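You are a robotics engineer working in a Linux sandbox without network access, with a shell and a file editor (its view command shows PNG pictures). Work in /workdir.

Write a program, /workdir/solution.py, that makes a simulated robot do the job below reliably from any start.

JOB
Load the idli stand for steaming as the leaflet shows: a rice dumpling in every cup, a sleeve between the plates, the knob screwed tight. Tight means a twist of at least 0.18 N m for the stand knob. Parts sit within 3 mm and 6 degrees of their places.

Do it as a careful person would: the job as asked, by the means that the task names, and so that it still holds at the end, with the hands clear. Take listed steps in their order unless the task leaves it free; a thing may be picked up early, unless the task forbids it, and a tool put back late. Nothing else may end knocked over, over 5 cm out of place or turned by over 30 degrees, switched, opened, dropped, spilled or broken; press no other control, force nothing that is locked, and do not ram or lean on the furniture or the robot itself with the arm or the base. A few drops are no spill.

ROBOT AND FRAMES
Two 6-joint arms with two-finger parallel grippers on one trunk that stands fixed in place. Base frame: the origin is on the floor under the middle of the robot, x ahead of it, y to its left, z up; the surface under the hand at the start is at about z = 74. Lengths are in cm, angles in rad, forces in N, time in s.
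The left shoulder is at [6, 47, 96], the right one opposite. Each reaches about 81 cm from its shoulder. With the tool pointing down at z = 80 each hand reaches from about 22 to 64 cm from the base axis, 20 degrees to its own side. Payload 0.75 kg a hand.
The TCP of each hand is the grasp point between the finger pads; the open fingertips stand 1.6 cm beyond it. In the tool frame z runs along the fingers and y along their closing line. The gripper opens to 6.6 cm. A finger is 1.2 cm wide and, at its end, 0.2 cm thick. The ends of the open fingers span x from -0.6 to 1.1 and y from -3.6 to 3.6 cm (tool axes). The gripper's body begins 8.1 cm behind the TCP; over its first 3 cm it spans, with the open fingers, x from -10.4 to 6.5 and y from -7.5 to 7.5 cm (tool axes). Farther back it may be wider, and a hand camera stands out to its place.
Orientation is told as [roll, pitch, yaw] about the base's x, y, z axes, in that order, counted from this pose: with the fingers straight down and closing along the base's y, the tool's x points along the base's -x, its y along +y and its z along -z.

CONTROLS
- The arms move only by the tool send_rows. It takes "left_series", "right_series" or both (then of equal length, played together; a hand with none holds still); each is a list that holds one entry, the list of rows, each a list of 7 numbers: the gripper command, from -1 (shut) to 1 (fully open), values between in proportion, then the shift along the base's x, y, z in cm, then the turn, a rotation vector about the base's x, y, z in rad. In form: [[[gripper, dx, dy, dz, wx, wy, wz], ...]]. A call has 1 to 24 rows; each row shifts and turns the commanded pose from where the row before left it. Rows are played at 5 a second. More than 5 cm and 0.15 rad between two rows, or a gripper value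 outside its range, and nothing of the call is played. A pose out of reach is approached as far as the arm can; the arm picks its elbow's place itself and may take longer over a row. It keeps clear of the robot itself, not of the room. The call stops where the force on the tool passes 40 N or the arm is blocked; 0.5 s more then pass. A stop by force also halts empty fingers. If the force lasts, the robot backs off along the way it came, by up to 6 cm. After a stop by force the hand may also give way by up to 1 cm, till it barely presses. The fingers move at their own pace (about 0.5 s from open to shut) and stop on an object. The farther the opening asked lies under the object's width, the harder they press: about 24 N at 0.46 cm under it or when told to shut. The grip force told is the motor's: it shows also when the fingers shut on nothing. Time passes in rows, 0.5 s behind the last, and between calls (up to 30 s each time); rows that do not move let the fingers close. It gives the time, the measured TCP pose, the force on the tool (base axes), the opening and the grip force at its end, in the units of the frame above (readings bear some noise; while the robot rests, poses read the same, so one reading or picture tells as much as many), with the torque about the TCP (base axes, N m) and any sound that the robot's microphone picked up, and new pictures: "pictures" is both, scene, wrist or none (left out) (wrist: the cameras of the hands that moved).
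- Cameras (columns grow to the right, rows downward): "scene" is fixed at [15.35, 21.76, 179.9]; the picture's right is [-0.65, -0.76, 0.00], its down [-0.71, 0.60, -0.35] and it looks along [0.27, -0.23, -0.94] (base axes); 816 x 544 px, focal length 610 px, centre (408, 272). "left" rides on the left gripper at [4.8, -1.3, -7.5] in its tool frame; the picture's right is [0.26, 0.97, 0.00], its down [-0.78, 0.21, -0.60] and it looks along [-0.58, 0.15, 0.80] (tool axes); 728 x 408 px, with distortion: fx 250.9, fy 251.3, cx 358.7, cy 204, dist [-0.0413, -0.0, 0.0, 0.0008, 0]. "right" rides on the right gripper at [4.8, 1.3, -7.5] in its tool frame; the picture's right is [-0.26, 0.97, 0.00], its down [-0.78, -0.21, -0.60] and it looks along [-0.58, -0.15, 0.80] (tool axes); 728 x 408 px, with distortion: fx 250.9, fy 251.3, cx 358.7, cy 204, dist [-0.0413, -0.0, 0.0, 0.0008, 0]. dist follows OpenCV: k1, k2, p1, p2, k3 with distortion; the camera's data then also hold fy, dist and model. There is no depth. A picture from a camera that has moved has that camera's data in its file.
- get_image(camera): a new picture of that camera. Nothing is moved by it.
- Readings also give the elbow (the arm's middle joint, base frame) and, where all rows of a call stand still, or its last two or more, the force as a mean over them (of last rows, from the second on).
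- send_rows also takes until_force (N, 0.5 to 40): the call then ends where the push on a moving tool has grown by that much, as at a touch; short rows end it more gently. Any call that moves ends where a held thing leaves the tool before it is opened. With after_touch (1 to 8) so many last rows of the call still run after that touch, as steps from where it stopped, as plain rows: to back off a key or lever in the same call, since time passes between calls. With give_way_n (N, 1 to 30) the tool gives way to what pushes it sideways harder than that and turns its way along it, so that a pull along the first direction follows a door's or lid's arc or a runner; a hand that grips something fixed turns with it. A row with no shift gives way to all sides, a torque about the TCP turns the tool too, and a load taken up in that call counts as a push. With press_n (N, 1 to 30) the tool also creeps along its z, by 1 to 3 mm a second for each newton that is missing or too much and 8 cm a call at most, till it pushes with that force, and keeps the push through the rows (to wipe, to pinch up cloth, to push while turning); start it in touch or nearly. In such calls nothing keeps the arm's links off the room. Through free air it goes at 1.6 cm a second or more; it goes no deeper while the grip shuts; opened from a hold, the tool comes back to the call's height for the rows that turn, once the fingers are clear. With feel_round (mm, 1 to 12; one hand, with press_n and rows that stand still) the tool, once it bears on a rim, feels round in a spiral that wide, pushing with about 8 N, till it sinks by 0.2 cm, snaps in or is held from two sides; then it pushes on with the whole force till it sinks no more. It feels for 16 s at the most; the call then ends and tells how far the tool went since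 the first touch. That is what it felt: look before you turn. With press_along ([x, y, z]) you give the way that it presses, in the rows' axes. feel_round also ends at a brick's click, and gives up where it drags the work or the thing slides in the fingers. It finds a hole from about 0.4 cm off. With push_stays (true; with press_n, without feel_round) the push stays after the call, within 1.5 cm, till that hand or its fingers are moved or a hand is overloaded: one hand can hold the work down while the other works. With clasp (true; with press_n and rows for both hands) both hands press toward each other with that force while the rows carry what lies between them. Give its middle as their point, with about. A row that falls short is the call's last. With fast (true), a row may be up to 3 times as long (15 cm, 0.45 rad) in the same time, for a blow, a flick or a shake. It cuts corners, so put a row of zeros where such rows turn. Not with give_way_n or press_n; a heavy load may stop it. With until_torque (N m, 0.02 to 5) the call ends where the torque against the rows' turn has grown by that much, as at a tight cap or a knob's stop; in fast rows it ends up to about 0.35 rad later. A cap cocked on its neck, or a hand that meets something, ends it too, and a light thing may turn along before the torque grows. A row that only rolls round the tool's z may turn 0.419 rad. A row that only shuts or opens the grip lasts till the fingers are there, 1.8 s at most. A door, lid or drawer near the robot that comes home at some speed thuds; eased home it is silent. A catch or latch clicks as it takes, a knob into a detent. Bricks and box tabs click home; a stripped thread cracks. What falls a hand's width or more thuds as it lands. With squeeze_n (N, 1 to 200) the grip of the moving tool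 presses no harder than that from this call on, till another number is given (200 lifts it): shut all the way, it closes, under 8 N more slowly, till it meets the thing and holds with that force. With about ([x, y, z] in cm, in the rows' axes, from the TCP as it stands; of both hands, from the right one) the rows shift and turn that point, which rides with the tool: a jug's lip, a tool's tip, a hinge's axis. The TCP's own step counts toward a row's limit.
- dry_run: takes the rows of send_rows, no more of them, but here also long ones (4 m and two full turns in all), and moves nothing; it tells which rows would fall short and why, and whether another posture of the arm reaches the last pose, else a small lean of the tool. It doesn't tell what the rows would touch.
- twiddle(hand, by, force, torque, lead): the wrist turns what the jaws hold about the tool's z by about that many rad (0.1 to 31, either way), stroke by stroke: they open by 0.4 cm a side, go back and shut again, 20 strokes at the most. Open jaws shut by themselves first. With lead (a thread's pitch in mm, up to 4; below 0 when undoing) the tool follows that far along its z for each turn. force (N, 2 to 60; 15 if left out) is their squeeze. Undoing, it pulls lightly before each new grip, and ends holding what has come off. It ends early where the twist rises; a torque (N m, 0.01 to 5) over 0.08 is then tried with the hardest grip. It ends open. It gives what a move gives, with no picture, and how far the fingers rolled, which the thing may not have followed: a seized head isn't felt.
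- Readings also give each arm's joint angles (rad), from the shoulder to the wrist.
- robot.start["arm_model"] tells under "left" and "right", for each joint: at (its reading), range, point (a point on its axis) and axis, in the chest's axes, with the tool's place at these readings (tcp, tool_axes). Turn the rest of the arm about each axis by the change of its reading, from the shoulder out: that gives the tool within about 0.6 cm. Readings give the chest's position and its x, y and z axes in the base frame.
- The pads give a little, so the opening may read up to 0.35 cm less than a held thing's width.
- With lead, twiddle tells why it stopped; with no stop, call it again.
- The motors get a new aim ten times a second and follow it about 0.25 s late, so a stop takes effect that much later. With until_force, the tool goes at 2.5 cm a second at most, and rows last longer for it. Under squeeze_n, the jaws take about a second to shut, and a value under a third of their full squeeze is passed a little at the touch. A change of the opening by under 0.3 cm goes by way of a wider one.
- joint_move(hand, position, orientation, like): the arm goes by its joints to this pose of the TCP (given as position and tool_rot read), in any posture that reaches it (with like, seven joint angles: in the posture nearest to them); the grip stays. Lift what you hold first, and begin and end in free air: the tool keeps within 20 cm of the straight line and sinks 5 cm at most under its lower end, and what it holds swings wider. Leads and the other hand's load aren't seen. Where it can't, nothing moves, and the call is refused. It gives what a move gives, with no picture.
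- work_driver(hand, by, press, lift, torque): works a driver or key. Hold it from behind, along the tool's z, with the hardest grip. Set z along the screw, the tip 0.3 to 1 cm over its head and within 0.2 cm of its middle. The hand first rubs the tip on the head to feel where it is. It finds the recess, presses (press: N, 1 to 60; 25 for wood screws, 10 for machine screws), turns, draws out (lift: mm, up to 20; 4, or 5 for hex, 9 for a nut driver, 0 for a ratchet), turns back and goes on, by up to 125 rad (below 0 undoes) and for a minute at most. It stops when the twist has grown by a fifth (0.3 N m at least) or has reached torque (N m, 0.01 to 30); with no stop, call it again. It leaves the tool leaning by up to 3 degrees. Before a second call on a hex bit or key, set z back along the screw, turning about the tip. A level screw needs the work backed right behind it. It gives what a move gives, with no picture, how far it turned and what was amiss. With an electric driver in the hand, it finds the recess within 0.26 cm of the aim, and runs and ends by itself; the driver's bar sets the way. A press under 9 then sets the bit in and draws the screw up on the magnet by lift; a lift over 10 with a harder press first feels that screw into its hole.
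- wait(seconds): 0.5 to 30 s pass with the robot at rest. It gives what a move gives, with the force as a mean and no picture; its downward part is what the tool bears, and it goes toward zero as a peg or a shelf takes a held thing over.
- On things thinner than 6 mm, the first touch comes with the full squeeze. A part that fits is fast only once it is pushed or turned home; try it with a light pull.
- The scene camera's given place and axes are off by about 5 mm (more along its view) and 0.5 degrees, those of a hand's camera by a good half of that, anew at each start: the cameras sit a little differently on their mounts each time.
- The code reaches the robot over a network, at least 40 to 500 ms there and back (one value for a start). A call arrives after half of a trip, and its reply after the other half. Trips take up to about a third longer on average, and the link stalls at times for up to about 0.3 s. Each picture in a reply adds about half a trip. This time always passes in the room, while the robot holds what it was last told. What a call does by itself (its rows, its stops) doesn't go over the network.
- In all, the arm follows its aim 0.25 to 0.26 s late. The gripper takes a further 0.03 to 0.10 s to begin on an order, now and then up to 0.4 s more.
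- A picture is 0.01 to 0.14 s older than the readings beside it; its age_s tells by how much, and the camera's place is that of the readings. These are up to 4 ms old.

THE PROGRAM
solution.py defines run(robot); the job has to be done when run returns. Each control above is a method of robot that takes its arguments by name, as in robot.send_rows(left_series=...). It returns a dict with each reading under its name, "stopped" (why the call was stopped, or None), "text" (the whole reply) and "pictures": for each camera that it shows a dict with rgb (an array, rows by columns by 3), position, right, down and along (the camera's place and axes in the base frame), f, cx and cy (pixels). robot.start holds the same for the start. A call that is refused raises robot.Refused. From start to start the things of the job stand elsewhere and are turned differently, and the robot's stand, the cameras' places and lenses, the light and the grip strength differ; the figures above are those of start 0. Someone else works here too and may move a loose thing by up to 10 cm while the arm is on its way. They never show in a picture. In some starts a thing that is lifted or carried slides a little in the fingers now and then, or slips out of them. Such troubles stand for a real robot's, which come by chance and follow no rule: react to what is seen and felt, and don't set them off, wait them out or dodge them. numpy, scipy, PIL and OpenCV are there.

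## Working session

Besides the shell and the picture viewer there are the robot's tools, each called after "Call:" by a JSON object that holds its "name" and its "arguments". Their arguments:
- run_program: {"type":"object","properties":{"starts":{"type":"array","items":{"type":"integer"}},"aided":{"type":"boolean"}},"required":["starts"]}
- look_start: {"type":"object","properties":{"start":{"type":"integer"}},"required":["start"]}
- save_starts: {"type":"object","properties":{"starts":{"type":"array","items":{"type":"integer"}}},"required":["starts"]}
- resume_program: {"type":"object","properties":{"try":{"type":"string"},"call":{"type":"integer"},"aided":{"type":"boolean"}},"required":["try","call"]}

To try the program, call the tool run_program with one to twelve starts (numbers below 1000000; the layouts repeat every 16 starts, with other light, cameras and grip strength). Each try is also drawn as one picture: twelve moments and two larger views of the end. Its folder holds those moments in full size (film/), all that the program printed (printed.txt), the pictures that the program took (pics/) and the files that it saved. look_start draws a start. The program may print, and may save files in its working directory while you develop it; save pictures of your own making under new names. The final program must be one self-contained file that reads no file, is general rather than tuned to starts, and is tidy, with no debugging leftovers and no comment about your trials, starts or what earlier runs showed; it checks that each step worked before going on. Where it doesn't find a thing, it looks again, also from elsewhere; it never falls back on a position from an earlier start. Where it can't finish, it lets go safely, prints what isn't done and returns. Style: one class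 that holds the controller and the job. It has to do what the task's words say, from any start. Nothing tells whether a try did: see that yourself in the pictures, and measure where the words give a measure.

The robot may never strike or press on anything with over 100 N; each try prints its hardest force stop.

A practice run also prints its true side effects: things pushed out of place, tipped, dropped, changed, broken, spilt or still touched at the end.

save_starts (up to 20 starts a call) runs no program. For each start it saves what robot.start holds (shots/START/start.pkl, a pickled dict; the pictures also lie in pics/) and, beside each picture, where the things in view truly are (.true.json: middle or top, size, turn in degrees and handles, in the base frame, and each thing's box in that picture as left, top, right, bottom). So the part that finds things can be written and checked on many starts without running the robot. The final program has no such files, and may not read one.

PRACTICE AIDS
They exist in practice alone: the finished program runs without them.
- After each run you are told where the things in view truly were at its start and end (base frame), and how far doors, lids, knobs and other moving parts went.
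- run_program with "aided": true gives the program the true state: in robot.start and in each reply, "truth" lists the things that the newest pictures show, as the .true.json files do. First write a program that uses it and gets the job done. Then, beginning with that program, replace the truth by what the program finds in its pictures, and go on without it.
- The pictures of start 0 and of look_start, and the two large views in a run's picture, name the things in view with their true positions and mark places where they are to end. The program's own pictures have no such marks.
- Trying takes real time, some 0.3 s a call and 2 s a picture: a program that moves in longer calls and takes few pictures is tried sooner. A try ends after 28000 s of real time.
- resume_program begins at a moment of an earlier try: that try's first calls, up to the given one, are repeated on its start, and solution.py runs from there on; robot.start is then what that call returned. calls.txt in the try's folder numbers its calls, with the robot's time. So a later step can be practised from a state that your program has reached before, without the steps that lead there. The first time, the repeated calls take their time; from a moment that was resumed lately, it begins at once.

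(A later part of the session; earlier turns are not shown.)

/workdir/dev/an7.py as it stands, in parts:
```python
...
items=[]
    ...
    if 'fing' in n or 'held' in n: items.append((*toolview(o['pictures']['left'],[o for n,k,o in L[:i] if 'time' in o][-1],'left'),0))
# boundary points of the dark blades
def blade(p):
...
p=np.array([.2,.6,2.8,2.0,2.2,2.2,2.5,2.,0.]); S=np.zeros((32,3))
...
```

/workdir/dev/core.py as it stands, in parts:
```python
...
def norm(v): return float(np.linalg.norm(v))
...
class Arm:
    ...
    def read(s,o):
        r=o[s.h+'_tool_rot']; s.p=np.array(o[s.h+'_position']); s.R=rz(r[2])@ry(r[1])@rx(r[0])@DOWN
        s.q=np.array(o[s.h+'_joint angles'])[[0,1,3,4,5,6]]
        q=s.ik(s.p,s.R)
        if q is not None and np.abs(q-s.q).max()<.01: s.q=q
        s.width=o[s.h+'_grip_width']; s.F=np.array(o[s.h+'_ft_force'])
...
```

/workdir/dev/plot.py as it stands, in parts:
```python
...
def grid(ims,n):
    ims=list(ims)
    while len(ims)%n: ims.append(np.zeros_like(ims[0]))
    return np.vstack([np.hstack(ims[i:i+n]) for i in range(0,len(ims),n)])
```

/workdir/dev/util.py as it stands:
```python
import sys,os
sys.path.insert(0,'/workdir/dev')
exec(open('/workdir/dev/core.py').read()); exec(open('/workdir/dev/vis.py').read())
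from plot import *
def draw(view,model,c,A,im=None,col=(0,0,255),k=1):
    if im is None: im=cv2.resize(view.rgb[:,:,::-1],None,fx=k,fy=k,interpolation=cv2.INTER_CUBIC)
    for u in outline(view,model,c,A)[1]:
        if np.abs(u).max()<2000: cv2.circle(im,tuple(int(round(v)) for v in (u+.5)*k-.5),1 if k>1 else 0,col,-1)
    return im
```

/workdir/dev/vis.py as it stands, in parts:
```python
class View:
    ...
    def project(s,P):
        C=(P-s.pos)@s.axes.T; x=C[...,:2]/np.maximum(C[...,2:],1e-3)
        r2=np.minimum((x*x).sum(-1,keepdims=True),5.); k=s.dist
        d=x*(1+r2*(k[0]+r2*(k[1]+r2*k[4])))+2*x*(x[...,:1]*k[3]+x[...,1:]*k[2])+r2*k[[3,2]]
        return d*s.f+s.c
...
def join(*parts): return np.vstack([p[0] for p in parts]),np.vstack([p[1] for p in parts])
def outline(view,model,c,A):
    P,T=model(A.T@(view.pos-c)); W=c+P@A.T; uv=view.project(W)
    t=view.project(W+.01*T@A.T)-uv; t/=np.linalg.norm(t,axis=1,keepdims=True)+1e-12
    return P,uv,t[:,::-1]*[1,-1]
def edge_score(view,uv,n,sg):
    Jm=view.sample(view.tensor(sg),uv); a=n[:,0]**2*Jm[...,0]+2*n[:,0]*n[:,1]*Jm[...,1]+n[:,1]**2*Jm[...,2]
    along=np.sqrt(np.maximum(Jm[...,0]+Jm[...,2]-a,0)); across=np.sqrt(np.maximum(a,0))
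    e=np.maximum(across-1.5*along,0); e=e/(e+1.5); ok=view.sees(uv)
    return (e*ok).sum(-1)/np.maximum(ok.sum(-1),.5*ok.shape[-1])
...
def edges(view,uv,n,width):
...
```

View /workdir/dev/a.png

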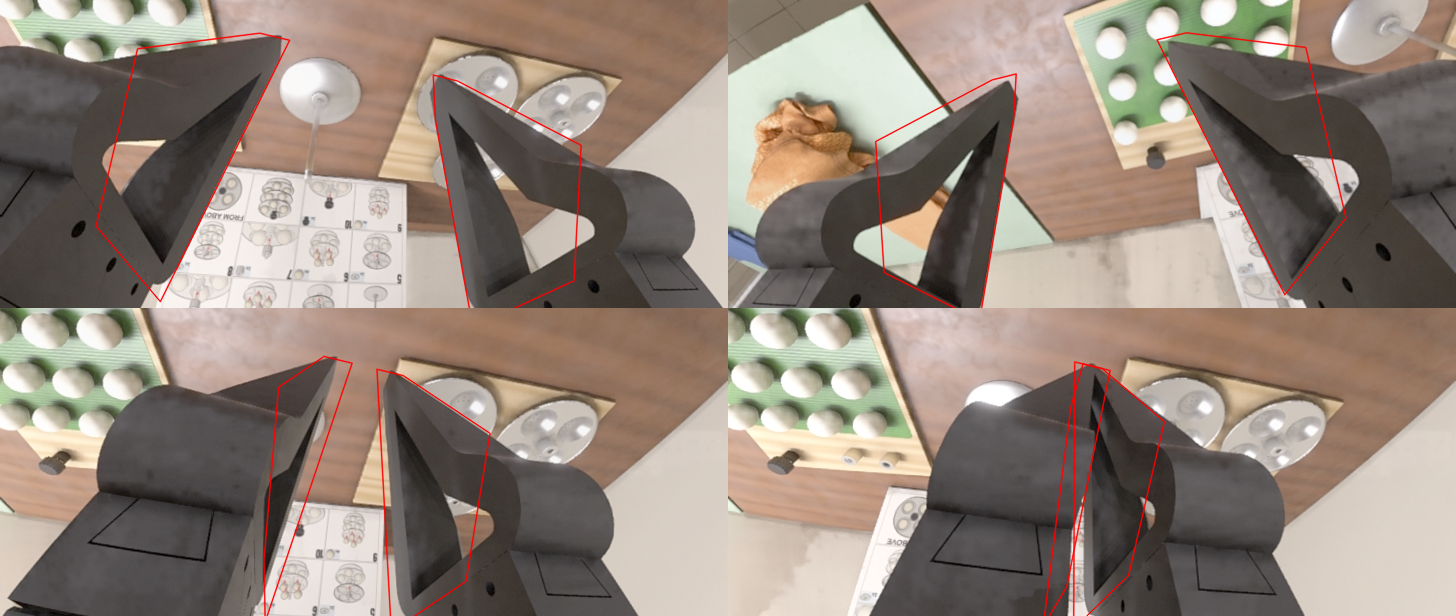

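```bash
cd /workdir && cat > dev/an7b.py <<'EOF'
exec(open('/workdir/dev/an7.py').read().split('# boundary')[0])
par=dict(t0=.12,x1=.6,x2=-.6,kx=2.4,kt=1.6,bx=-2.2,bt=0.,z2=1.6,y0=0.)
def seg(a,b,n,u0=.04,u1=1.):
    a,b=np.array(a,float),np.array(b,float); return a+np.linspace(u0,u1,n)[:,None]*(b-a),np.tile(b-a,(n,1))
def fingers(w,p=par):
    out=[]
    for sg in (1,-1):
        y=lambda t:sg*(w/2+p['y0']+t)
        out+=[seg([p['x1'],y(p['t0']),1.6],[p['kx'],y(p['kt']),-1.8],20),seg([p['x2'],y(0),p['z2']],[p['bx'],y(p['bt']),-3.5],20)]
        if w>5: out+=[seg([p['x1'],y(0),1.6],[p['x2'],y(0),p['z2']],8,.15,.85)]
    if w<5: out=[out[0],out[2]]+([out[1]] if w>2 else [])
    return lambda eye:join(*out)
v=items[0][0]
def onplane(v,uv,y): d=v.ray([uv])[0]; return v.pos+d*(y-v.pos[1])/d[1]
print(onplane(v,(279.5,136.5),-3.3),onplane(v,(439,175),3.3),onplane(v,(280,162),-3.3),onplane(v,(432,193),3.3),onplane(v,(166,381),-3.3),onplane(v,(468,395),3.3))
hand=[(0,-1,(100,149.5)),(0,1,(590,258)),(32,-1,(240,181)),(32,1,(480,228)),(33,-1,(290,187))]
def r(x):
    o=[]
    for i,sg,uv in hand:
        v,w,_=items[i]; a=v.project(np.array([.6,sg*(w/2+.1),1.6]))+0; b=v.project(np.array([x[0],sg*(w/2+x[1]),-1.8])); t=(b-a)/norm(b-a); o.append((np.array(uv)-a)@[-t[1],t[0]])
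    return o
x=least_squares(r,[2.4,1.6]); print(x.x,x.fun); par['kx'],par['kt']=x.x
C=np.zeros((32,3)); I3=np.eye(3)
def locate(v,w):
    m=fingers(w); P,uv,n=outline(v,m,np.zeros(3),I3); g=np.mgrid[-7:8,-7:8,-7:8].reshape(3,-1).T*.12
    return g[np.argmax(edge_score(v,v.project(P+g[:,None]),n,2.))]
for it in range(6):
    for k in range(32):
        v,w,_=items[k]
        if it in (0,3): C[k]=locate(v,w)
        f=fit(v,fingers(w),C[k],I3,[.3,.3,.3,0,0,0],(4,3,2,2)); C[k]=f['c']
        if it==5: print(k,C[k],round(f['q'],2),end=' | ')
    keys=['t0','x2','kx','kt','bx','bt','z2','y0']; Mx=[];Y=[]
    for v,w,k in items:
        P,uv,n=outline(v,fingers(w),C[k],I3); off,wt,ok=edges(v,uv,n,4 if it<4 else 2); ww=np.sqrt(wt/(1+(off/1.5)**2))*(3 if w<5 else 1)
        Jm=np.zeros((len(P),len(keys)+96))
        for j,kk in enumerate(keys): Jm[:,j]=((outline(v,fingers(w,{**par,kk:par[kk]+1e-3}),C[k],I3)[1]-uv)*n).sum(1)*1e3
        for j in range(3): Jm[:,len(keys)+3*k+j]=((v.project(C[k]+P+I3[j]*1e-3)-uv)*n).sum(1)*1e3
        Mx.append(Jm*ww[:,None]); Y.append(off*ww)
    Mx.append(np.c_[np.eye(len(keys))*3,np.zeros((len(keys),96))]); Y.append(np.zeros(len(keys)))
    x=np.linalg.lstsq(np.vstack(Mx),np.concatenate(Y),rcond=None)[0]
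    for j,k in enumerate(keys): par[k]+=x[j]
    C+=x[len(keys):].reshape(32,3)
print({k:round(float(v),3) for k,v in par.items()},C.mean(0),C.std(0),C[::2].mean(0),C[1::2].mean(0))
cv2.imwrite('dev/a.png',grid([draw(items[i][0],fingers(items[i][1]),C[items[i][2]],I3,col=(0,255,255))[110:330] for i in (0,9,32,33)],2))
EOF
time python3 dev/an7b.py
```

```text
[ 0.44 -3.3   1.91] [0.63 3.3  1.52] [-0.99 -3.3   2.44] [-0.17  3.3   1.33] [-0.99 -3.3  -5.95] [-1.7   3.3  -5.46]
[1.41 1.36] [ 5.09 -0.6  -4.83  5.85  2.49]
0 [ 0.03  0.1  -0.15] 0.68 | 1 [ 0.24  0.16 -0.66] 0.67 | 2 [ 0.5  -0.05 -0.64] 0.68 | 3 [ 0.46 -0.16 -0.31] 0.52 | 4 [-0.    0.01 -0.37] 0.51 | 5 [ 0.56  0.12 -0.69] 0.67 | 6 [ 0.68 -0.12 -0.38] 0.65 | 7 [-0.27 -0.21 -0.04] 0.7 | 8 [ 0.51 -0.05 -0.89] 0.65 | 9 [-0.09  0.02 -0.51] 0.68 | 10 [ 0.48 -0.03 -0.27] 0.74 | 11 [ 0.26 -0.32 -0.22] 0.53 | 12 [ 0.85 -0.17 -0.28] 0.68 | 13 [ 0.45 -0.13 -0.54] 0.66 | 14 [ 0.31 -0.36 -0.4 ] 0.66 | 15 [ 0.38 -0.12 -0.65] 0.5 | 16 [-0.16 -0.04 -0.25] 0.69 | 17 [ 0.39 -0.1  -0.7 ] 0.7 | 18 [ 0.17  0.   -0.51] 0.68 | 19 [ 0.34  0.24 -0.49] 0.68 | 20 [-0.03  0.   -0.02] 0.67 | 21 [ 0.38  0.06 -0.3 ] 0.64 | 22 [ 0.41 -0.   -0.53] 0.7 | 23 [-0.17 -0.17  0.34] 0.54 | 24 [0.4  0.2  0.02] 0.54 | 25 [0.38 0.01 0.02] 0.56 | 26 [ 0.13 -0.31 -0.12] 0.67 | 27 [ 0.11 -0.02 -0.08] 0.45 | 28 [ 0.29  0.08 -0.12] 0.52 | 29 [ 0.31  0.01 -0.36] 0.61 | 30 [0.36 0.23 0.06] 0.72 | 31 [ 0.12 -0.17 -0.08] 0.71 | {'t0': 0.223, 'x1': 0.6, 'x2': -0.61, 'kx': 1.282, 'kt': 1.7, 'bx': -1.466, 'bt': -0.136, 'z2': 1.496, 'y0': 0.045} [ 0.28 -0.04 -0.34] [0.25 0.15 0.27] [ 0.31 -0.04 -0.33] [ 0.24 -0.04 -0.35]
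real	0m4.340s
user	0m4.643s
sys	0m0.601s
```

View /workdir/dev/a.png

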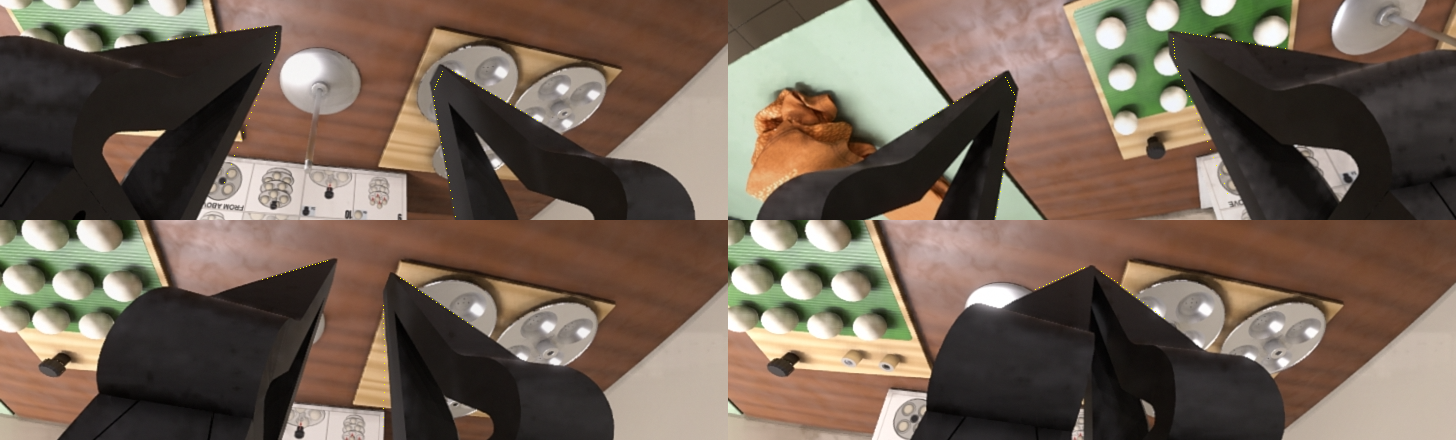

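```bash
cd /workdir && ls . dev runs && cat dev/core.py
```

```text
.:
dev
pics
runs
shots
solution.py
start0

dev:
a.png
an1.py
an2.py
an3.py
an4.py
an5.py
an6.py
an7.py
an7b.py
b.png
base.py
core.py
e1.py
e2.py
e3.py
kin.py
leaf.png
m0.png
m1.png
m2.png
m3.png
plot.py
util.py
vis.py

runs:
002_start0
003_start0
003_start17
004_start0
import math, pickle, time
import cv2
import numpy as np
np.set_printoptions(precision=2,suppress=True,linewidth=200)
D=math.radians
DOWN=np.diag([-1.,1.,-1.]); MIRROR=np.diag([1.,-1.,1.]); UP=np.array([0.,0.,1.])
BAND=np.array([2.3,19.,8.5,2.3,3.3,3.5])*1e-3
def rot(v): return cv2.Rodrigues(np.asarray(v,float))[0]
def rotvec(R): return cv2.Rodrigues(np.ascontiguousarray(R))[0].ravel()
def rx(a): return rot([a,0,0])
def ry(a): c,s=math.cos(a),math.sin(a); return np.array([[c,0,s],[0,1,0],[-s,0,c]])
def rz(a): c,s=math.cos(a),math.sin(a); return np.array([[c,-s,0],[s,c,0],[0,0,1]])
def attitude(yaw,tilt): return rz(yaw)@ry(-tilt)@DOWN
def norm(v): return float(np.linalg.norm(v))
def wrap(a,period=2*math.pi): return (a+period/2)%period-period/2
class Arm:
    def __init__(s,start,h):
        m=start['arm_model'][h]; pt=np.array(m['point'])
        s.h=h; s.M=MIRROR if h=='left' else np.eye(3)
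        s.sh=pt[1]+np.round(start['chest position'],1)
        s.l1=30.594; s.l2=30.; s.l3=20.; s.bend=math.atan2(6,30)
        s.grip=1.; s.state=np.zeros(6); s.bias=np.zeros(6); s.read(start); s.qc=s.q.copy()
    def read(s,o):
        r=o[s.h+'_tool_rot']; s.p=np.array(o[s.h+'_position']); s.R=rz(r[2])@ry(r[1])@rx(r[0])@DOWN
        s.q=np.array(o[s.h+'_joint angles'])[[0,1,3,4,5,6]]
        q=s.ik(s.p,s.R)
        if q is not None and np.abs(q-s.q).max()<.01: s.q=q
        s.width=o[s.h+'_grip_width']; s.F=np.array(o[s.h+'_ft_force'])
    def fk(s,q):
        A=rz(q[0]); F=A@ry(q[1]+q[2]); R=F@rz(q[3])@ry(q[4])@rz(q[5])
        p=A@ry(q[1]+s.bend)[:,2]*s.l1+F[:,2]*s.l2+R[:,2]*s.l3
        return s.sh+s.M@p,s.M@R@s.M
    def ik(s,p,R):
        R=s.M@R@s.M; w=s.M@(p-s.sh)-s.l3*R[:,2]; d=norm(w)
        c=(d*d-s.l1**2-s.l2**2)/(2*s.l1*s.l2)
        if abs(c)>1: return None
        e=math.acos(c); q0=math.atan2(w[1],w[0])
        q1=math.atan2(math.hypot(w[0],w[1]),w[2])-math.atan2(s.l2*math.sin(e),s.l1+s.l2*c)-s.bend; q2=e+s.bend
        W=(rz(q0)@ry(q1+q2)).T@R
        return np.array([q0,q1,q2,math.atan2(W[1,2],W[0,2]),math.acos(np.clip(W[2,2],-1,1)),math.atan2(W[2,1],-W[2,0])])
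    def azimuth(s,p): return math.atan2(p[1]-s.sh[1],p[0]-s.sh[0])
    def feat(s,q):
        A=rz(q[0]); F=A@ry(q[1]+q[2]); G=F@rz(q[3]); R=G@ry(q[4])@rz(q[5])
        ax=np.array([UP,A[:,1],A[:,1],F[:,2],G[:,1],R[:,2]]); out=np.zeros((6,4))
        for k,(v,n) in enumerate(((A@ry(q[1]+s.bend)[:,2],2),(F[:,2],3),(R[:,2],6),(R[:,0],6))): out[:n,k]=ax[:n,0]*v[1]-ax[:n,1]*v[0]
        return out
    SAG=np.array([[0,14,0,0,0,0],[0,14,6,0,0,0],[0,7,-4,10,15,0],[0,0,0,0,0,0]]).T*1e-3
    def sag(s,q): return (s.feat(q)*s.SAG).sum(1)
class Base:
    def __init__(s,robot):
        s.robot=robot; s.arms={h:Arm(robot.start,h) for h in ('left','right')}; s.L=s.arms['left']; s.Rt=s.arms['right']
        s.last=robot.start; s.log=[('start',None,robot.start)]; s.mlog=[]; s.truth=robot.start.get('truth')
    def call(s,name,tag='',**k):
        o=getattr(s.robot,name)(**k); s.log.append((name+':'+tag,k,o))
        if 'truth' in o: s.truth=o['truth']
        if 'left_position' in o:
            s.last=o
            for a in s.arms.values(): a.read(o)
        if o.get('stopped') or 'reach' in o['text']: print('STOP',tag,o['stopped'],[l for l in o['text'].split('\n') if 'reach' in l])
        return o
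    def sync(s,a,p,R):
        q=a.ik(np.array(p,float),R); q0=a.q.copy(); M=R@DOWN
        rpy=[math.atan2(M[2,1],M[2,2]),-math.asin(M[2,0]),math.atan2(M[1,0],M[0,0])]
        s.call('joint_move',hand=a.h,position=[float(v) for v in p],orientation=rpy,like=[float(v) for v in np.insert(q,2,0)])
        a.qc=q; a.state=np.sign(q-q0); a.bias=a.qc-a.q-a.sag(a.q)-BAND*a.state
        print('sync',a.h,a.bias*1000,a.state)
    def play(s,a,path,tag='',hold=0,learn=True,**k):
        prev=a.q; cmds=[]; q0=a.q.copy(); st0=a.state.copy()
        for q in path:
            d=q-prev; prev=q
            a.state=np.where(np.abs(d)>4e-4,np.sign(d),a.state)
            cmds.append(q+a.sag(q)+a.bias+BAND*a.state)
        rows=[]; p0,R0=a.fk(a.qc)
        for qc in cmds:
            p,R=a.fk(qc); w=rotvec(R@R0.T); n=int(max(norm(p-p0)/4.9,norm(w)/.148))+1
            rows+=[[a.grip,*map(float,(p-p0)/n),*map(float,w/n)]]*n; p0,R0=p,R
        rows+=[[a.grip,0,0,0,0,0,0]]*hold
        for i in range(0,len(rows),24):
            o=s.call('send_rows',tag,**{a.h+'_series':[rows[i:i+24]]},**k)
            if o['stopped']: break
        a.qc=cmds[-1]
        if learn: a.bias=a.qc-a.q-a.sag(a.q)-BAND*a.state
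        s.mlog.append((a.h,tag,q0,path[-1],a.qc.copy(),a.q.copy(),st0,a.state.copy(),len(path)))
        return o
    def line(s,a,p,R,speed):
        p=np.array(p,float); w=rotvec(R@a.R.T); q1=a.ik(p,R)
        n=int(max(norm(p-a.p)/speed*5,norm(w)/.1,np.abs(q1-a.q).max()/.16)*1.25)+1
        t=np.arange(1,n+1)/n; t=.5*t+.5*(3*t*t-2*t**3)
        P=[a.ik(a.p+(p-a.p)*u,rot(w*u)@a.R) for u in t]
        if any(q is None or q[4]<.2 for q in P) or np.abs(np.diff([a.q]+P,axis=0)).max()>.4:
            print('joint path'); P=[a.q+(q1-a.q)*u for u in t]
        return P
    def move(s,a,p,R=None,speed=18,tol=None,tag='',**k):
        if R is None: R=a.aim[1]
        p=np.array(p,float); a.aim=(p,R)
        o=s.play(a,s.line(a,p,R,speed),tag,**k); errs=[a.p-p]
        for i in range(4):
            if tol is None or norm(a.p-p)<tol: break
            o=s.play(a,[a.ik(p,R)],tag+'+'); errs.append(a.p-p)
        print(tag,a.h,'t',o['time'],p,'err',*errs,'rot %.1f'%math.degrees(norm(rotvec(a.R@R.T))),'F',a.F,'q4 %.2f'%a.q[4])
        return o
    def grip(s,a,w,**k):
        a.grip=float(np.clip(w/3.3-1,-1,1)); o=s.call('send_rows','grip',**{a.h+'_series':[[[a.grip,0,0,0,0,0,0]]]},**k)
        print('grip',a.h,w,a.width,o[a.h+'_finger_force']); return o
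    def pic(s,c,tag=''): return s.call('get_image',tag,camera=c)['pictures'][c]
    def save(s): pickle.dump((s.log,s.mlog),open('log.pkl','wb'))
```

```bash
cd /workdir && cat dev/vis.py && cat dev/util.py dev/plot.py
```

```text
class View:
    def __init__(s,pic,shift=np.zeros(3),turn=np.eye(3),mask=None):
        s.rgb=pic['rgb']; s.h,s.w=s.rgb.shape[:2]
        s.pos=np.array(pic['position'])+shift
        u,_,vt=np.linalg.svd(np.array([pic['right'],pic['down'],pic['along']])); s.axes=u@vt@turn.T
        s.f=np.array([pic['f'],pic.get('fy',pic['f'])]); s.c=np.array([pic['cx'],pic['cy']])+PIX
        s.dist=np.array(pic.get('dist',np.zeros(5)),float)
        lab=cv2.cvtColor(s.rgb.astype(np.float32)/255,cv2.COLOR_RGB2Lab)*np.float32([1,1.6,1.6])
        s.lab=cv2.GaussianBlur(lab,(0,0),.6); s.mask=np.zeros((s.h,s.w),bool) if mask is None else mask; s._t={}
    def project(s,P):
        C=(P-s.pos)@s.axes.T; x=C[...,:2]/np.maximum(C[...,2:],1e-3)
        r2=np.minimum((x*x).sum(-1,keepdims=True),5.); k=s.dist
        d=x*(1+r2*(k[0]+r2*(k[1]+r2*k[4])))+2*x*(x[...,:1]*k[3]+x[...,1:]*k[2])+r2*k[[3,2]]
        return d*s.f+s.c
    def ray(s,uv):
        K=np.array([[s.f[0],0,s.c[0]],[0,s.f[1],s.c[1]],[0,0,1]])
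        x=cv2.undistortPoints(np.array(uv,float).reshape(-1,1,2),K,s.dist)[:,0]
        d=np.c_[x,np.ones(len(x))]@s.axes
        return d/np.linalg.norm(d,axis=1,keepdims=True)
    def sees(s,uv):
        u=np.clip(uv[...,0],0,s.w-1).astype(int); v=np.clip(uv[...,1],0,s.h-1).astype(int)
        return (u>1)&(u<s.w-2)&(v>1)&(v<s.h-2)&~s.mask[v,u]
    def sample(s,im,uv):
        uv=uv.astype(np.float32); return cv2.remap(im,uv[...,0],uv[...,1],cv2.INTER_LINEAR,borderMode=cv2.BORDER_REPLICATE)
    def tensor(s,sg):
        if sg not in s._t:
            b=cv2.GaussianBlur(s.lab,(0,0),sg); gx=cv2.Sobel(b,-1,1,0,scale=sg/8); gy=cv2.Sobel(b,-1,0,1,scale=sg/8)
            s._t[sg]=np.dstack([(gx*gx).sum(2),(gx*gy).sum(2),(gy*gy).sum(2)])
        return s._t[sg]
PIX=-.5
def ring(r,z,n,at=(0,0),a0=0,a1=2*math.pi):
    a=a0+(a1-a0)*(np.arange(n)+.5)/n
    return np.c_[at[0]+r*np.cos(a),at[1]+r*np.sin(a),0*a+z],np.c_[-np.sin(a),np.cos(a),0*a]
def flanks(r,z0,z1,n,eye):
    b=math.atan2(eye[1],eye[0]); d=math.acos(min(1,r/math.hypot(eye[0],eye[1]))); z=np.linspace(z0,z1,n)
    P=np.vstack([np.c_[0*z+r*math.cos(b+k*d),0*z+r*math.sin(b+k*d),z] for k in (1,-1)])
    return P,np.vstack([np.tile(-UP,(n,1)),np.tile(UP,(n,1))])
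def ball(a,c,n,eye):
    S=np.array([a,a,c]); e=eye/S; d=norm(e); e=e/d; u=np.cross(e,[.3,.5,.1]); u/=norm(u); v=np.cross(e,u)
    t=np.arange(n)[:,None]*2*math.pi/n
    return (e/d+math.sqrt(max(0,1-1/d**2))*(u*np.cos(t)+v*np.sin(t)))*S,(v*np.cos(t)-u*np.sin(t))*S
def join(*parts): return np.vstack([p[0] for p in parts]),np.vstack([p[1] for p in parts])
def outline(view,model,c,A):
    P,T=model(A.T@(view.pos-c)); W=c+P@A.T; uv=view.project(W)
    t=view.project(W+.01*T@A.T)-uv; t/=np.linalg.norm(t,axis=1,keepdims=True)+1e-12
    return P,uv,t[:,::-1]*[1,-1]
def edge_score(view,uv,n,sg):
    Jm=view.sample(view.tensor(sg),uv); a=n[:,0]**2*Jm[...,0]+2*n[:,0]*n[:,1]*Jm[...,1]+n[:,1]**2*Jm[...,2]
    along=np.sqrt(np.maximum(Jm[...,0]+Jm[...,2]-a,0)); across=np.sqrt(np.maximum(a,0))
    e=np.maximum(across-1.5*along,0); e=e/(e+1.5); ok=view.sees(uv)
    return (e*ok).sum(-1)/np.maximum(ok.sum(-1),.5*ok.shape[-1])
def search(view,model,c,A,reach,depth=0.,px=2.,top=1):
    P,uv,n=outline(view,model,c,A); d=c-view.pos; dist=norm(d); d=d/dist
    step=max(px*(d@view.axes[2])*dist/view.f[0],reach/22); sg=round(float(np.clip(step*view.f[0]/dist*.7,1,4))*2)/2
    side=np.cross(UP,d); side/=norm(side); fore=np.cross(side,UP); size=np.linalg.norm(P-P.mean(0),axis=1).max()
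    sf=step/max(abs(d[2]),.3); nz=min(3,int(depth*size/dist/step+.5))
    g=np.array([i*step*side+j*sf*fore+(k*depth/nz*d if nz else 0) for i in range(-int(reach/step),int(reach/step)+1) for j in range(-int(reach/sf),int(reach/sf)+1) for k in range(-nz,nz+1)])
    k=max(1,len(P)//110); W=c+P[::k]@A.T
    sc=edge_score(view,view.project(W+g[:,None]),n[::k],sg)
    out=[]
    for _ in range(top):
        i=np.argmax(sc); out.append(c+g[i]); sc=np.where(np.linalg.norm(np.cross(g-g[i],d),axis=1)<3*step,-1,sc)
    return out
def edges(view,uv,n,width):
    k=np.arange(-width-1,width+1.01,.5); t=n[:,::-1]*[-1,1]; g=uv[:,None]+k[:,None]*n[:,None]
    pr=sum(view.sample(view.lab,g+a*t[:,None]) for a in (-1,0,1))/3
    m=np.linalg.norm(pr[:,2:]-pr[:,:-2],axis=2); k=k[1:-1]
    peak=(m[:,1:-1]>=m[:,:-2])&(m[:,1:-1]>=m[:,2:])
    i=np.argmax(np.sqrt(m[:,1:-1])*peak*np.exp(-.5*(k[1:-1]/width)**2),1)+1; j=np.arange(len(i))
    a,b,c=m[j,i-1],m[j,i],m[j,i+1]
    off=k[i]+.25*np.clip((a-c)/np.minimum(a-2*b+c,-1e-6),-1,1)
    ok=view.sees(uv)
    return off,ok*peak[j,i-1]*b*b/(b*b+4),ok
def fit(view,model,c,A,prior,widths=(5,3,2,2,1.5),pivot=None):
    """prior: sigma of shift xyz and turn xyz"""
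    prior=np.array(prior,float); x=np.zeros(6); c0,A0=np.array(c,float),A
    for width in widths:
        c,A=c0+x[:3],rot(x[3:])@A0
        P,uv,n=outline(view,model,c,A); off,wt,ok=edges(view,uv,n,width); W=P@A.T
        Jm=np.stack([((view.project(c+W+(d*1e-3 if i<3 else np.cross(d,W)*1e-3))-uv)*n).sum(1)*1e3 for i,d in enumerate(np.vstack([np.eye(3)]*2))],1)*prior
        dx=np.zeros(6); z=x/np.maximum(prior,1e-12)
        for _ in range(5):
            r=off-Jm@dx; w=wt/(1+(r/(.3*width))**2)**2
            H=Jm.T@(Jm*w[:,None])+np.eye(6); dx=np.linalg.solve(H,Jm.T@(w*off)-z)
        x=x+dx*prior
    r=off-Jm@dx; quality=(wt*(np.abs(r)<.9)).sum()/max(ok.sum(),1)
    return dict(c=c0+x[:3],A=rot(x[3:])@A0,q=quality,seen=ok.mean(),r=r,w=w,cov=np.linalg.inv(H)*np.outer(prior,prior))
import sys,os
sys.path.insert(0,'/workdir/dev')
exec(open('/workdir/dev/core.py').read()); exec(open('/workdir/dev/vis.py').read())
from plot import *
def draw(view,model,c,A,im=None,col=(0,0,255),k=1):
    if im is None: im=cv2.resize(view.rgb[:,:,::-1],None,fx=k,fy=k,interpolation=cv2.INTER_CUBIC)
    for u in outline(view,model,c,A)[1]:
        if np.abs(u).max()<2000: cv2.circle(im,tuple(int(round(v)) for v in (u+.5)*k-.5),1 if k>1 else 0,col,-1)
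    return im
import numpy as np, cv2
def panel(series,w=380,h=250,title='',line=True):
    im=np.full((h,w,3),255,np.uint8)
    X=np.concatenate([np.asarray(s[0],float) for s in series]);Y=np.concatenate([np.asarray(s[1],float) for s in series])
    x0,x1,y0,y1=X.min(),X.max(),Y.min(),Y.max()
    f=lambda x,y:(int(10+(x-x0)/(x1-x0+1e-9)*(w-20)),int(h-10-(y-y0)/(y1-y0+1e-9)*(h-35)))
    cv2.line(im,f(x0,0),f(x1,0),(200,200,200)); cv2.line(im,f(0,y0),f(0,y1),(200,200,200))
    C=[(0,0,220),(220,0,0),(0,150,0),(0,160,220),(150,0,150),(0,0,0)]
    for s,c in zip(series,C):
        P=[f(a,b) for a,b in zip(*s)]
        for i,p in enumerate(P):
            cv2.circle(im,p,2,c,-1)
            if line and i: cv2.line(im,P[i-1],p,c)
    cv2.putText(im,f'{title} x[{x0:.3g},{x1:.3g}] y[{y0:.3g},{y1:.3g}]',(3,14),0,.45,(0,0,0),1)
    cv2.rectangle(im,(0,0),(w-1,h-1),(0,0,0))
    return im
def grid(ims,n):
    ims=list(ims)
    while len(ims)%n: ims.append(np.zeros_like(ims[0]))
    return np.vstack([np.hstack(ims[i:i+n]) for i in range(0,len(ims),n)])
```

```bash
cd /workdir && cat dev/e3.py && cat dev/an7b.py
```

```text
def run(robot):
    x=Base(robot); L,R=x.L,x.Rt
    try:
        T=x.truth; get=lambda n:[np.array(t['centre']) for t in x.truth if n in t['name']]
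        x.sync(L,[28,30,100],attitude(D(-30),0)); x.sync(R,[28,-30,100],attitude(D(30),0))
        x.pic('scene')
        # gripper views
        x.move(L,[34,10,95],attitude(D(0),0),tag='show',tol=.1)
        x.move(R,[34,-11,102],attitude(D(90),D(54)),tag='obs',tol=.1); x.pic('right','side')
        x.grip(L,2.2); x.pic('right','side'); x.pic('left','fing')
        x.grip(L,0); x.pic('left','fing'); x.grip(L,6.6)
        x.move(L,[34,10,95],attitude(D(90),0),tag='show'); x.pic('right','front')
        x.move(R,[34,-20,100],attitude(D(60),D(10)),tag='back')
        x.move(L,[34,14,95],attitude(D(-80),D(30)),tag='fine',tol=.05)
        rng=np.random.default_rng(0)
        for i in range(14):
            x.move(L,np.array([34,14,95])+rng.normal(size=3)*.2,tag='fine',tol=.05)
        # knob and sleeve
        d=sorted(get('sleeve'),key=lambda p:p[1])[0]+[0,-8.5,0]
        yaw=R.azimuth(d); u=np.array([math.cos(yaw),math.sin(yaw),0])
        x.move(R,d+[0,0,10]-3*u,attitude(yaw,D(25)),tag='knob',tol=.2); x.pic('right','knob')
        x.move(R,d+[0,0,5.5],attitude(yaw,D(25)),tag='knob',tol=.2); x.pic('right','knob')
        x.move(R,d+[0,0,5],attitude(yaw,D(42)),tag='knob',tol=.2); x.pic('right','knob')
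        x.move(R,d+[0,0,12],tag='up')
        x.move(R,[30,-30,100],attitude(D(30),0),tag='park')
        # stand
        c=get('stand')[0]; yaw=L.azimuth(c)+D(-20); u=np.array([math.cos(yaw),math.sin(yaw),0]); A=attitude(yaw,D(50))
        g=np.array([c[0],c[1],87.])
        x.move(L,g-12*u,A,tag='stand',tol=.2); x.pic('left','stand')
        x.move(L,g-5*u,A,tag='stand',tol=.2); x.pic('left','stand')
        x.move(L,g+[0,0,3.5],A,tag='stand',tol=.2); x.pic('left','tip')
        x.move(L,g,A,tag='stand',tol=.1,speed=5); x.pic('left','stand')
        o=x.call('wait',seconds=1); print(o['left_mean force'] if 'left_mean force' in o else o['text'])
        x.grip(L,0); x.pic('left','held'); print([t for t in x.truth if 'stand' in t['name']])
        x.move(L,g+[0,0,6],tag='lift',speed=6,tol=.2); print([t for t in x.truth if 'stand' in t['name']])
        o=x.call('wait',seconds=1); print(o['left_mean force'] if 'left_mean force' in o else o['text'])
        g=np.array([30,-3,87.]); A=attitude(L.azimuth(g)+D(-25),D(50))
        x.move(L,g+[0,0,6],A,tag='carry',speed=10,tol=.2); print([t for t in x.truth if 'stand' in t['name']]); x.pic('scene')
        x.move(L,g+[0,0,1.5],tag='down',speed=4,tol=.2); print([t for t in x.truth if 'stand' in t['name']])
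        x.move(L,g+[0,0,-.5],tag='down',speed=2,learn=False); print([t for t in x.truth if 'stand' in t['name']])
        x.grip(L,6.6); print([t for t in x.truth if 'stand' in t['name']])
        x.move(L,g+[0,10,3],tag='back'); x.pic('left','after')
    finally: x.save()
exec(open('/workdir/dev/an7.py').read().split('# boundary')[0])
par=dict(t0=.12,x1=.6,x2=-.6,kx=2.4,kt=1.6,bx=-2.2,bt=0.,z2=1.6,y0=0.)
def seg(a,b,n,u0=.04,u1=1.):
    a,b=np.array(a,float),np.array(b,float); return a+np.linspace(u0,u1,n)[:,None]*(b-a),np.tile(b-a,(n,1))
def fingers(w,p=par):
    out=[]
    for sg in (1,-1):
        y=lambda t:sg*(w/2+p['y0']+t)
        out+=[seg([p['x1'],y(p['t0']),1.6],[p['kx'],y(p['kt']),-1.8],20),seg([p['x2'],y(0),p['z2']],[p['bx'],y(p['bt']),-3.5],20)]
        if w>5: out+=[seg([p['x1'],y(0),1.6],[p['x2'],y(0),p['z2']],8,.15,.85)]
    if w<5: out=[out[0],out[2]]+([out[1]] if w>2 else [])
    return lambda eye:join(*out)
v=items[0][0]
def onplane(v,uv,y): d=v.ray([uv])[0]; return v.pos+d*(y-v.pos[1])/d[1]
print(onplane(v,(279.5,136.5),-3.3),onplane(v,(439,175),3.3),onplane(v,(280,162),-3.3),onplane(v,(432,193),3.3),onplane(v,(166,381),-3.3),onplane(v,(468,395),3.3))
hand=[(0,-1,(100,149.5)),(0,1,(590,258)),(32,-1,(240,181)),(32,1,(480,228)),(33,-1,(290,187))]
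def r(x):
    o=[]
    for i,sg,uv in hand:
        v,w,_=items[i]; a=v.project(np.array([.6,sg*(w/2+.1),1.6]))+0; b=v.project(np.array([x[0],sg*(w/2+x[1]),-1.8])); t=(b-a)/norm(b-a); o.append((np.array(uv)-a)@[-t[1],t[0]])
    return o
x=least_squares(r,[2.4,1.6]); print(x.x,x.fun); par['kx'],par['kt']=x.x
C=np.zeros((32,3)); I3=np.eye(3)
def locate(v,w):
    m=fingers(w); P,uv,n=outline(v,m,np.zeros(3),I3); g=np.mgrid[-7:8,-7:8,-7:8].reshape(3,-1).T*.12
    return g[np.argmax(edge_score(v,v.project(P+g[:,None]),n,2.))]
for it in range(6):
    for k in range(32):
        v,w,_=items[k]
        if it in (0,3): C[k]=locate(v,w)
        f=fit(v,fingers(w),C[k],I3,[.3,.3,.3,0,0,0],(4,3,2,2)); C[k]=f['c']
        if it==5: print(k,C[k],round(f['q'],2),end=' | ')
    keys=['t0','x2','kx','kt','bx','bt','z2','y0']; Mx=[];Y=[]
    for v,w,k in items:
        P,uv,n=outline(v,fingers(w),C[k],I3); off,wt,ok=edges(v,uv,n,4 if it<4 else 2); ww=np.sqrt(wt/(1+(off/1.5)**2))*(3 if w<5 else 1)
        Jm=np.zeros((len(P),len(keys)+96))
        for j,kk in enumerate(keys): Jm[:,j]=((outline(v,fingers(w,{**par,kk:par[kk]+1e-3}),C[k],I3)[1]-uv)*n).sum(1)*1e3
        for j in range(3): Jm[:,len(keys)+3*k+j]=((v.project(C[k]+P+I3[j]*1e-3)-uv)*n).sum(1)*1e3
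        Mx.append(Jm*ww[:,None]); Y.append(off*ww)
    Mx.append(np.c_[np.eye(len(keys))*3,np.zeros((len(keys),96))]); Y.append(np.zeros(len(keys)))
    x=np.linalg.lstsq(np.vstack(Mx),np.concatenate(Y),rcond=None)[0]
    for j,k in enumerate(keys): par[k]+=x[j]
    C+=x[len(keys):].reshape(32,3)
print({k:round(float(v),3) for k,v in par.items()},C.mean(0),C.std(0),C[::2].mean(0),C[1::2].mean(0))
cv2.imwrite('dev/a.png',grid([draw(items[i][0],fingers(items[i][1]),C[items[i][2]],I3,col=(0,255,255))[110:330] for i in (0,9,32,33)],2))
```

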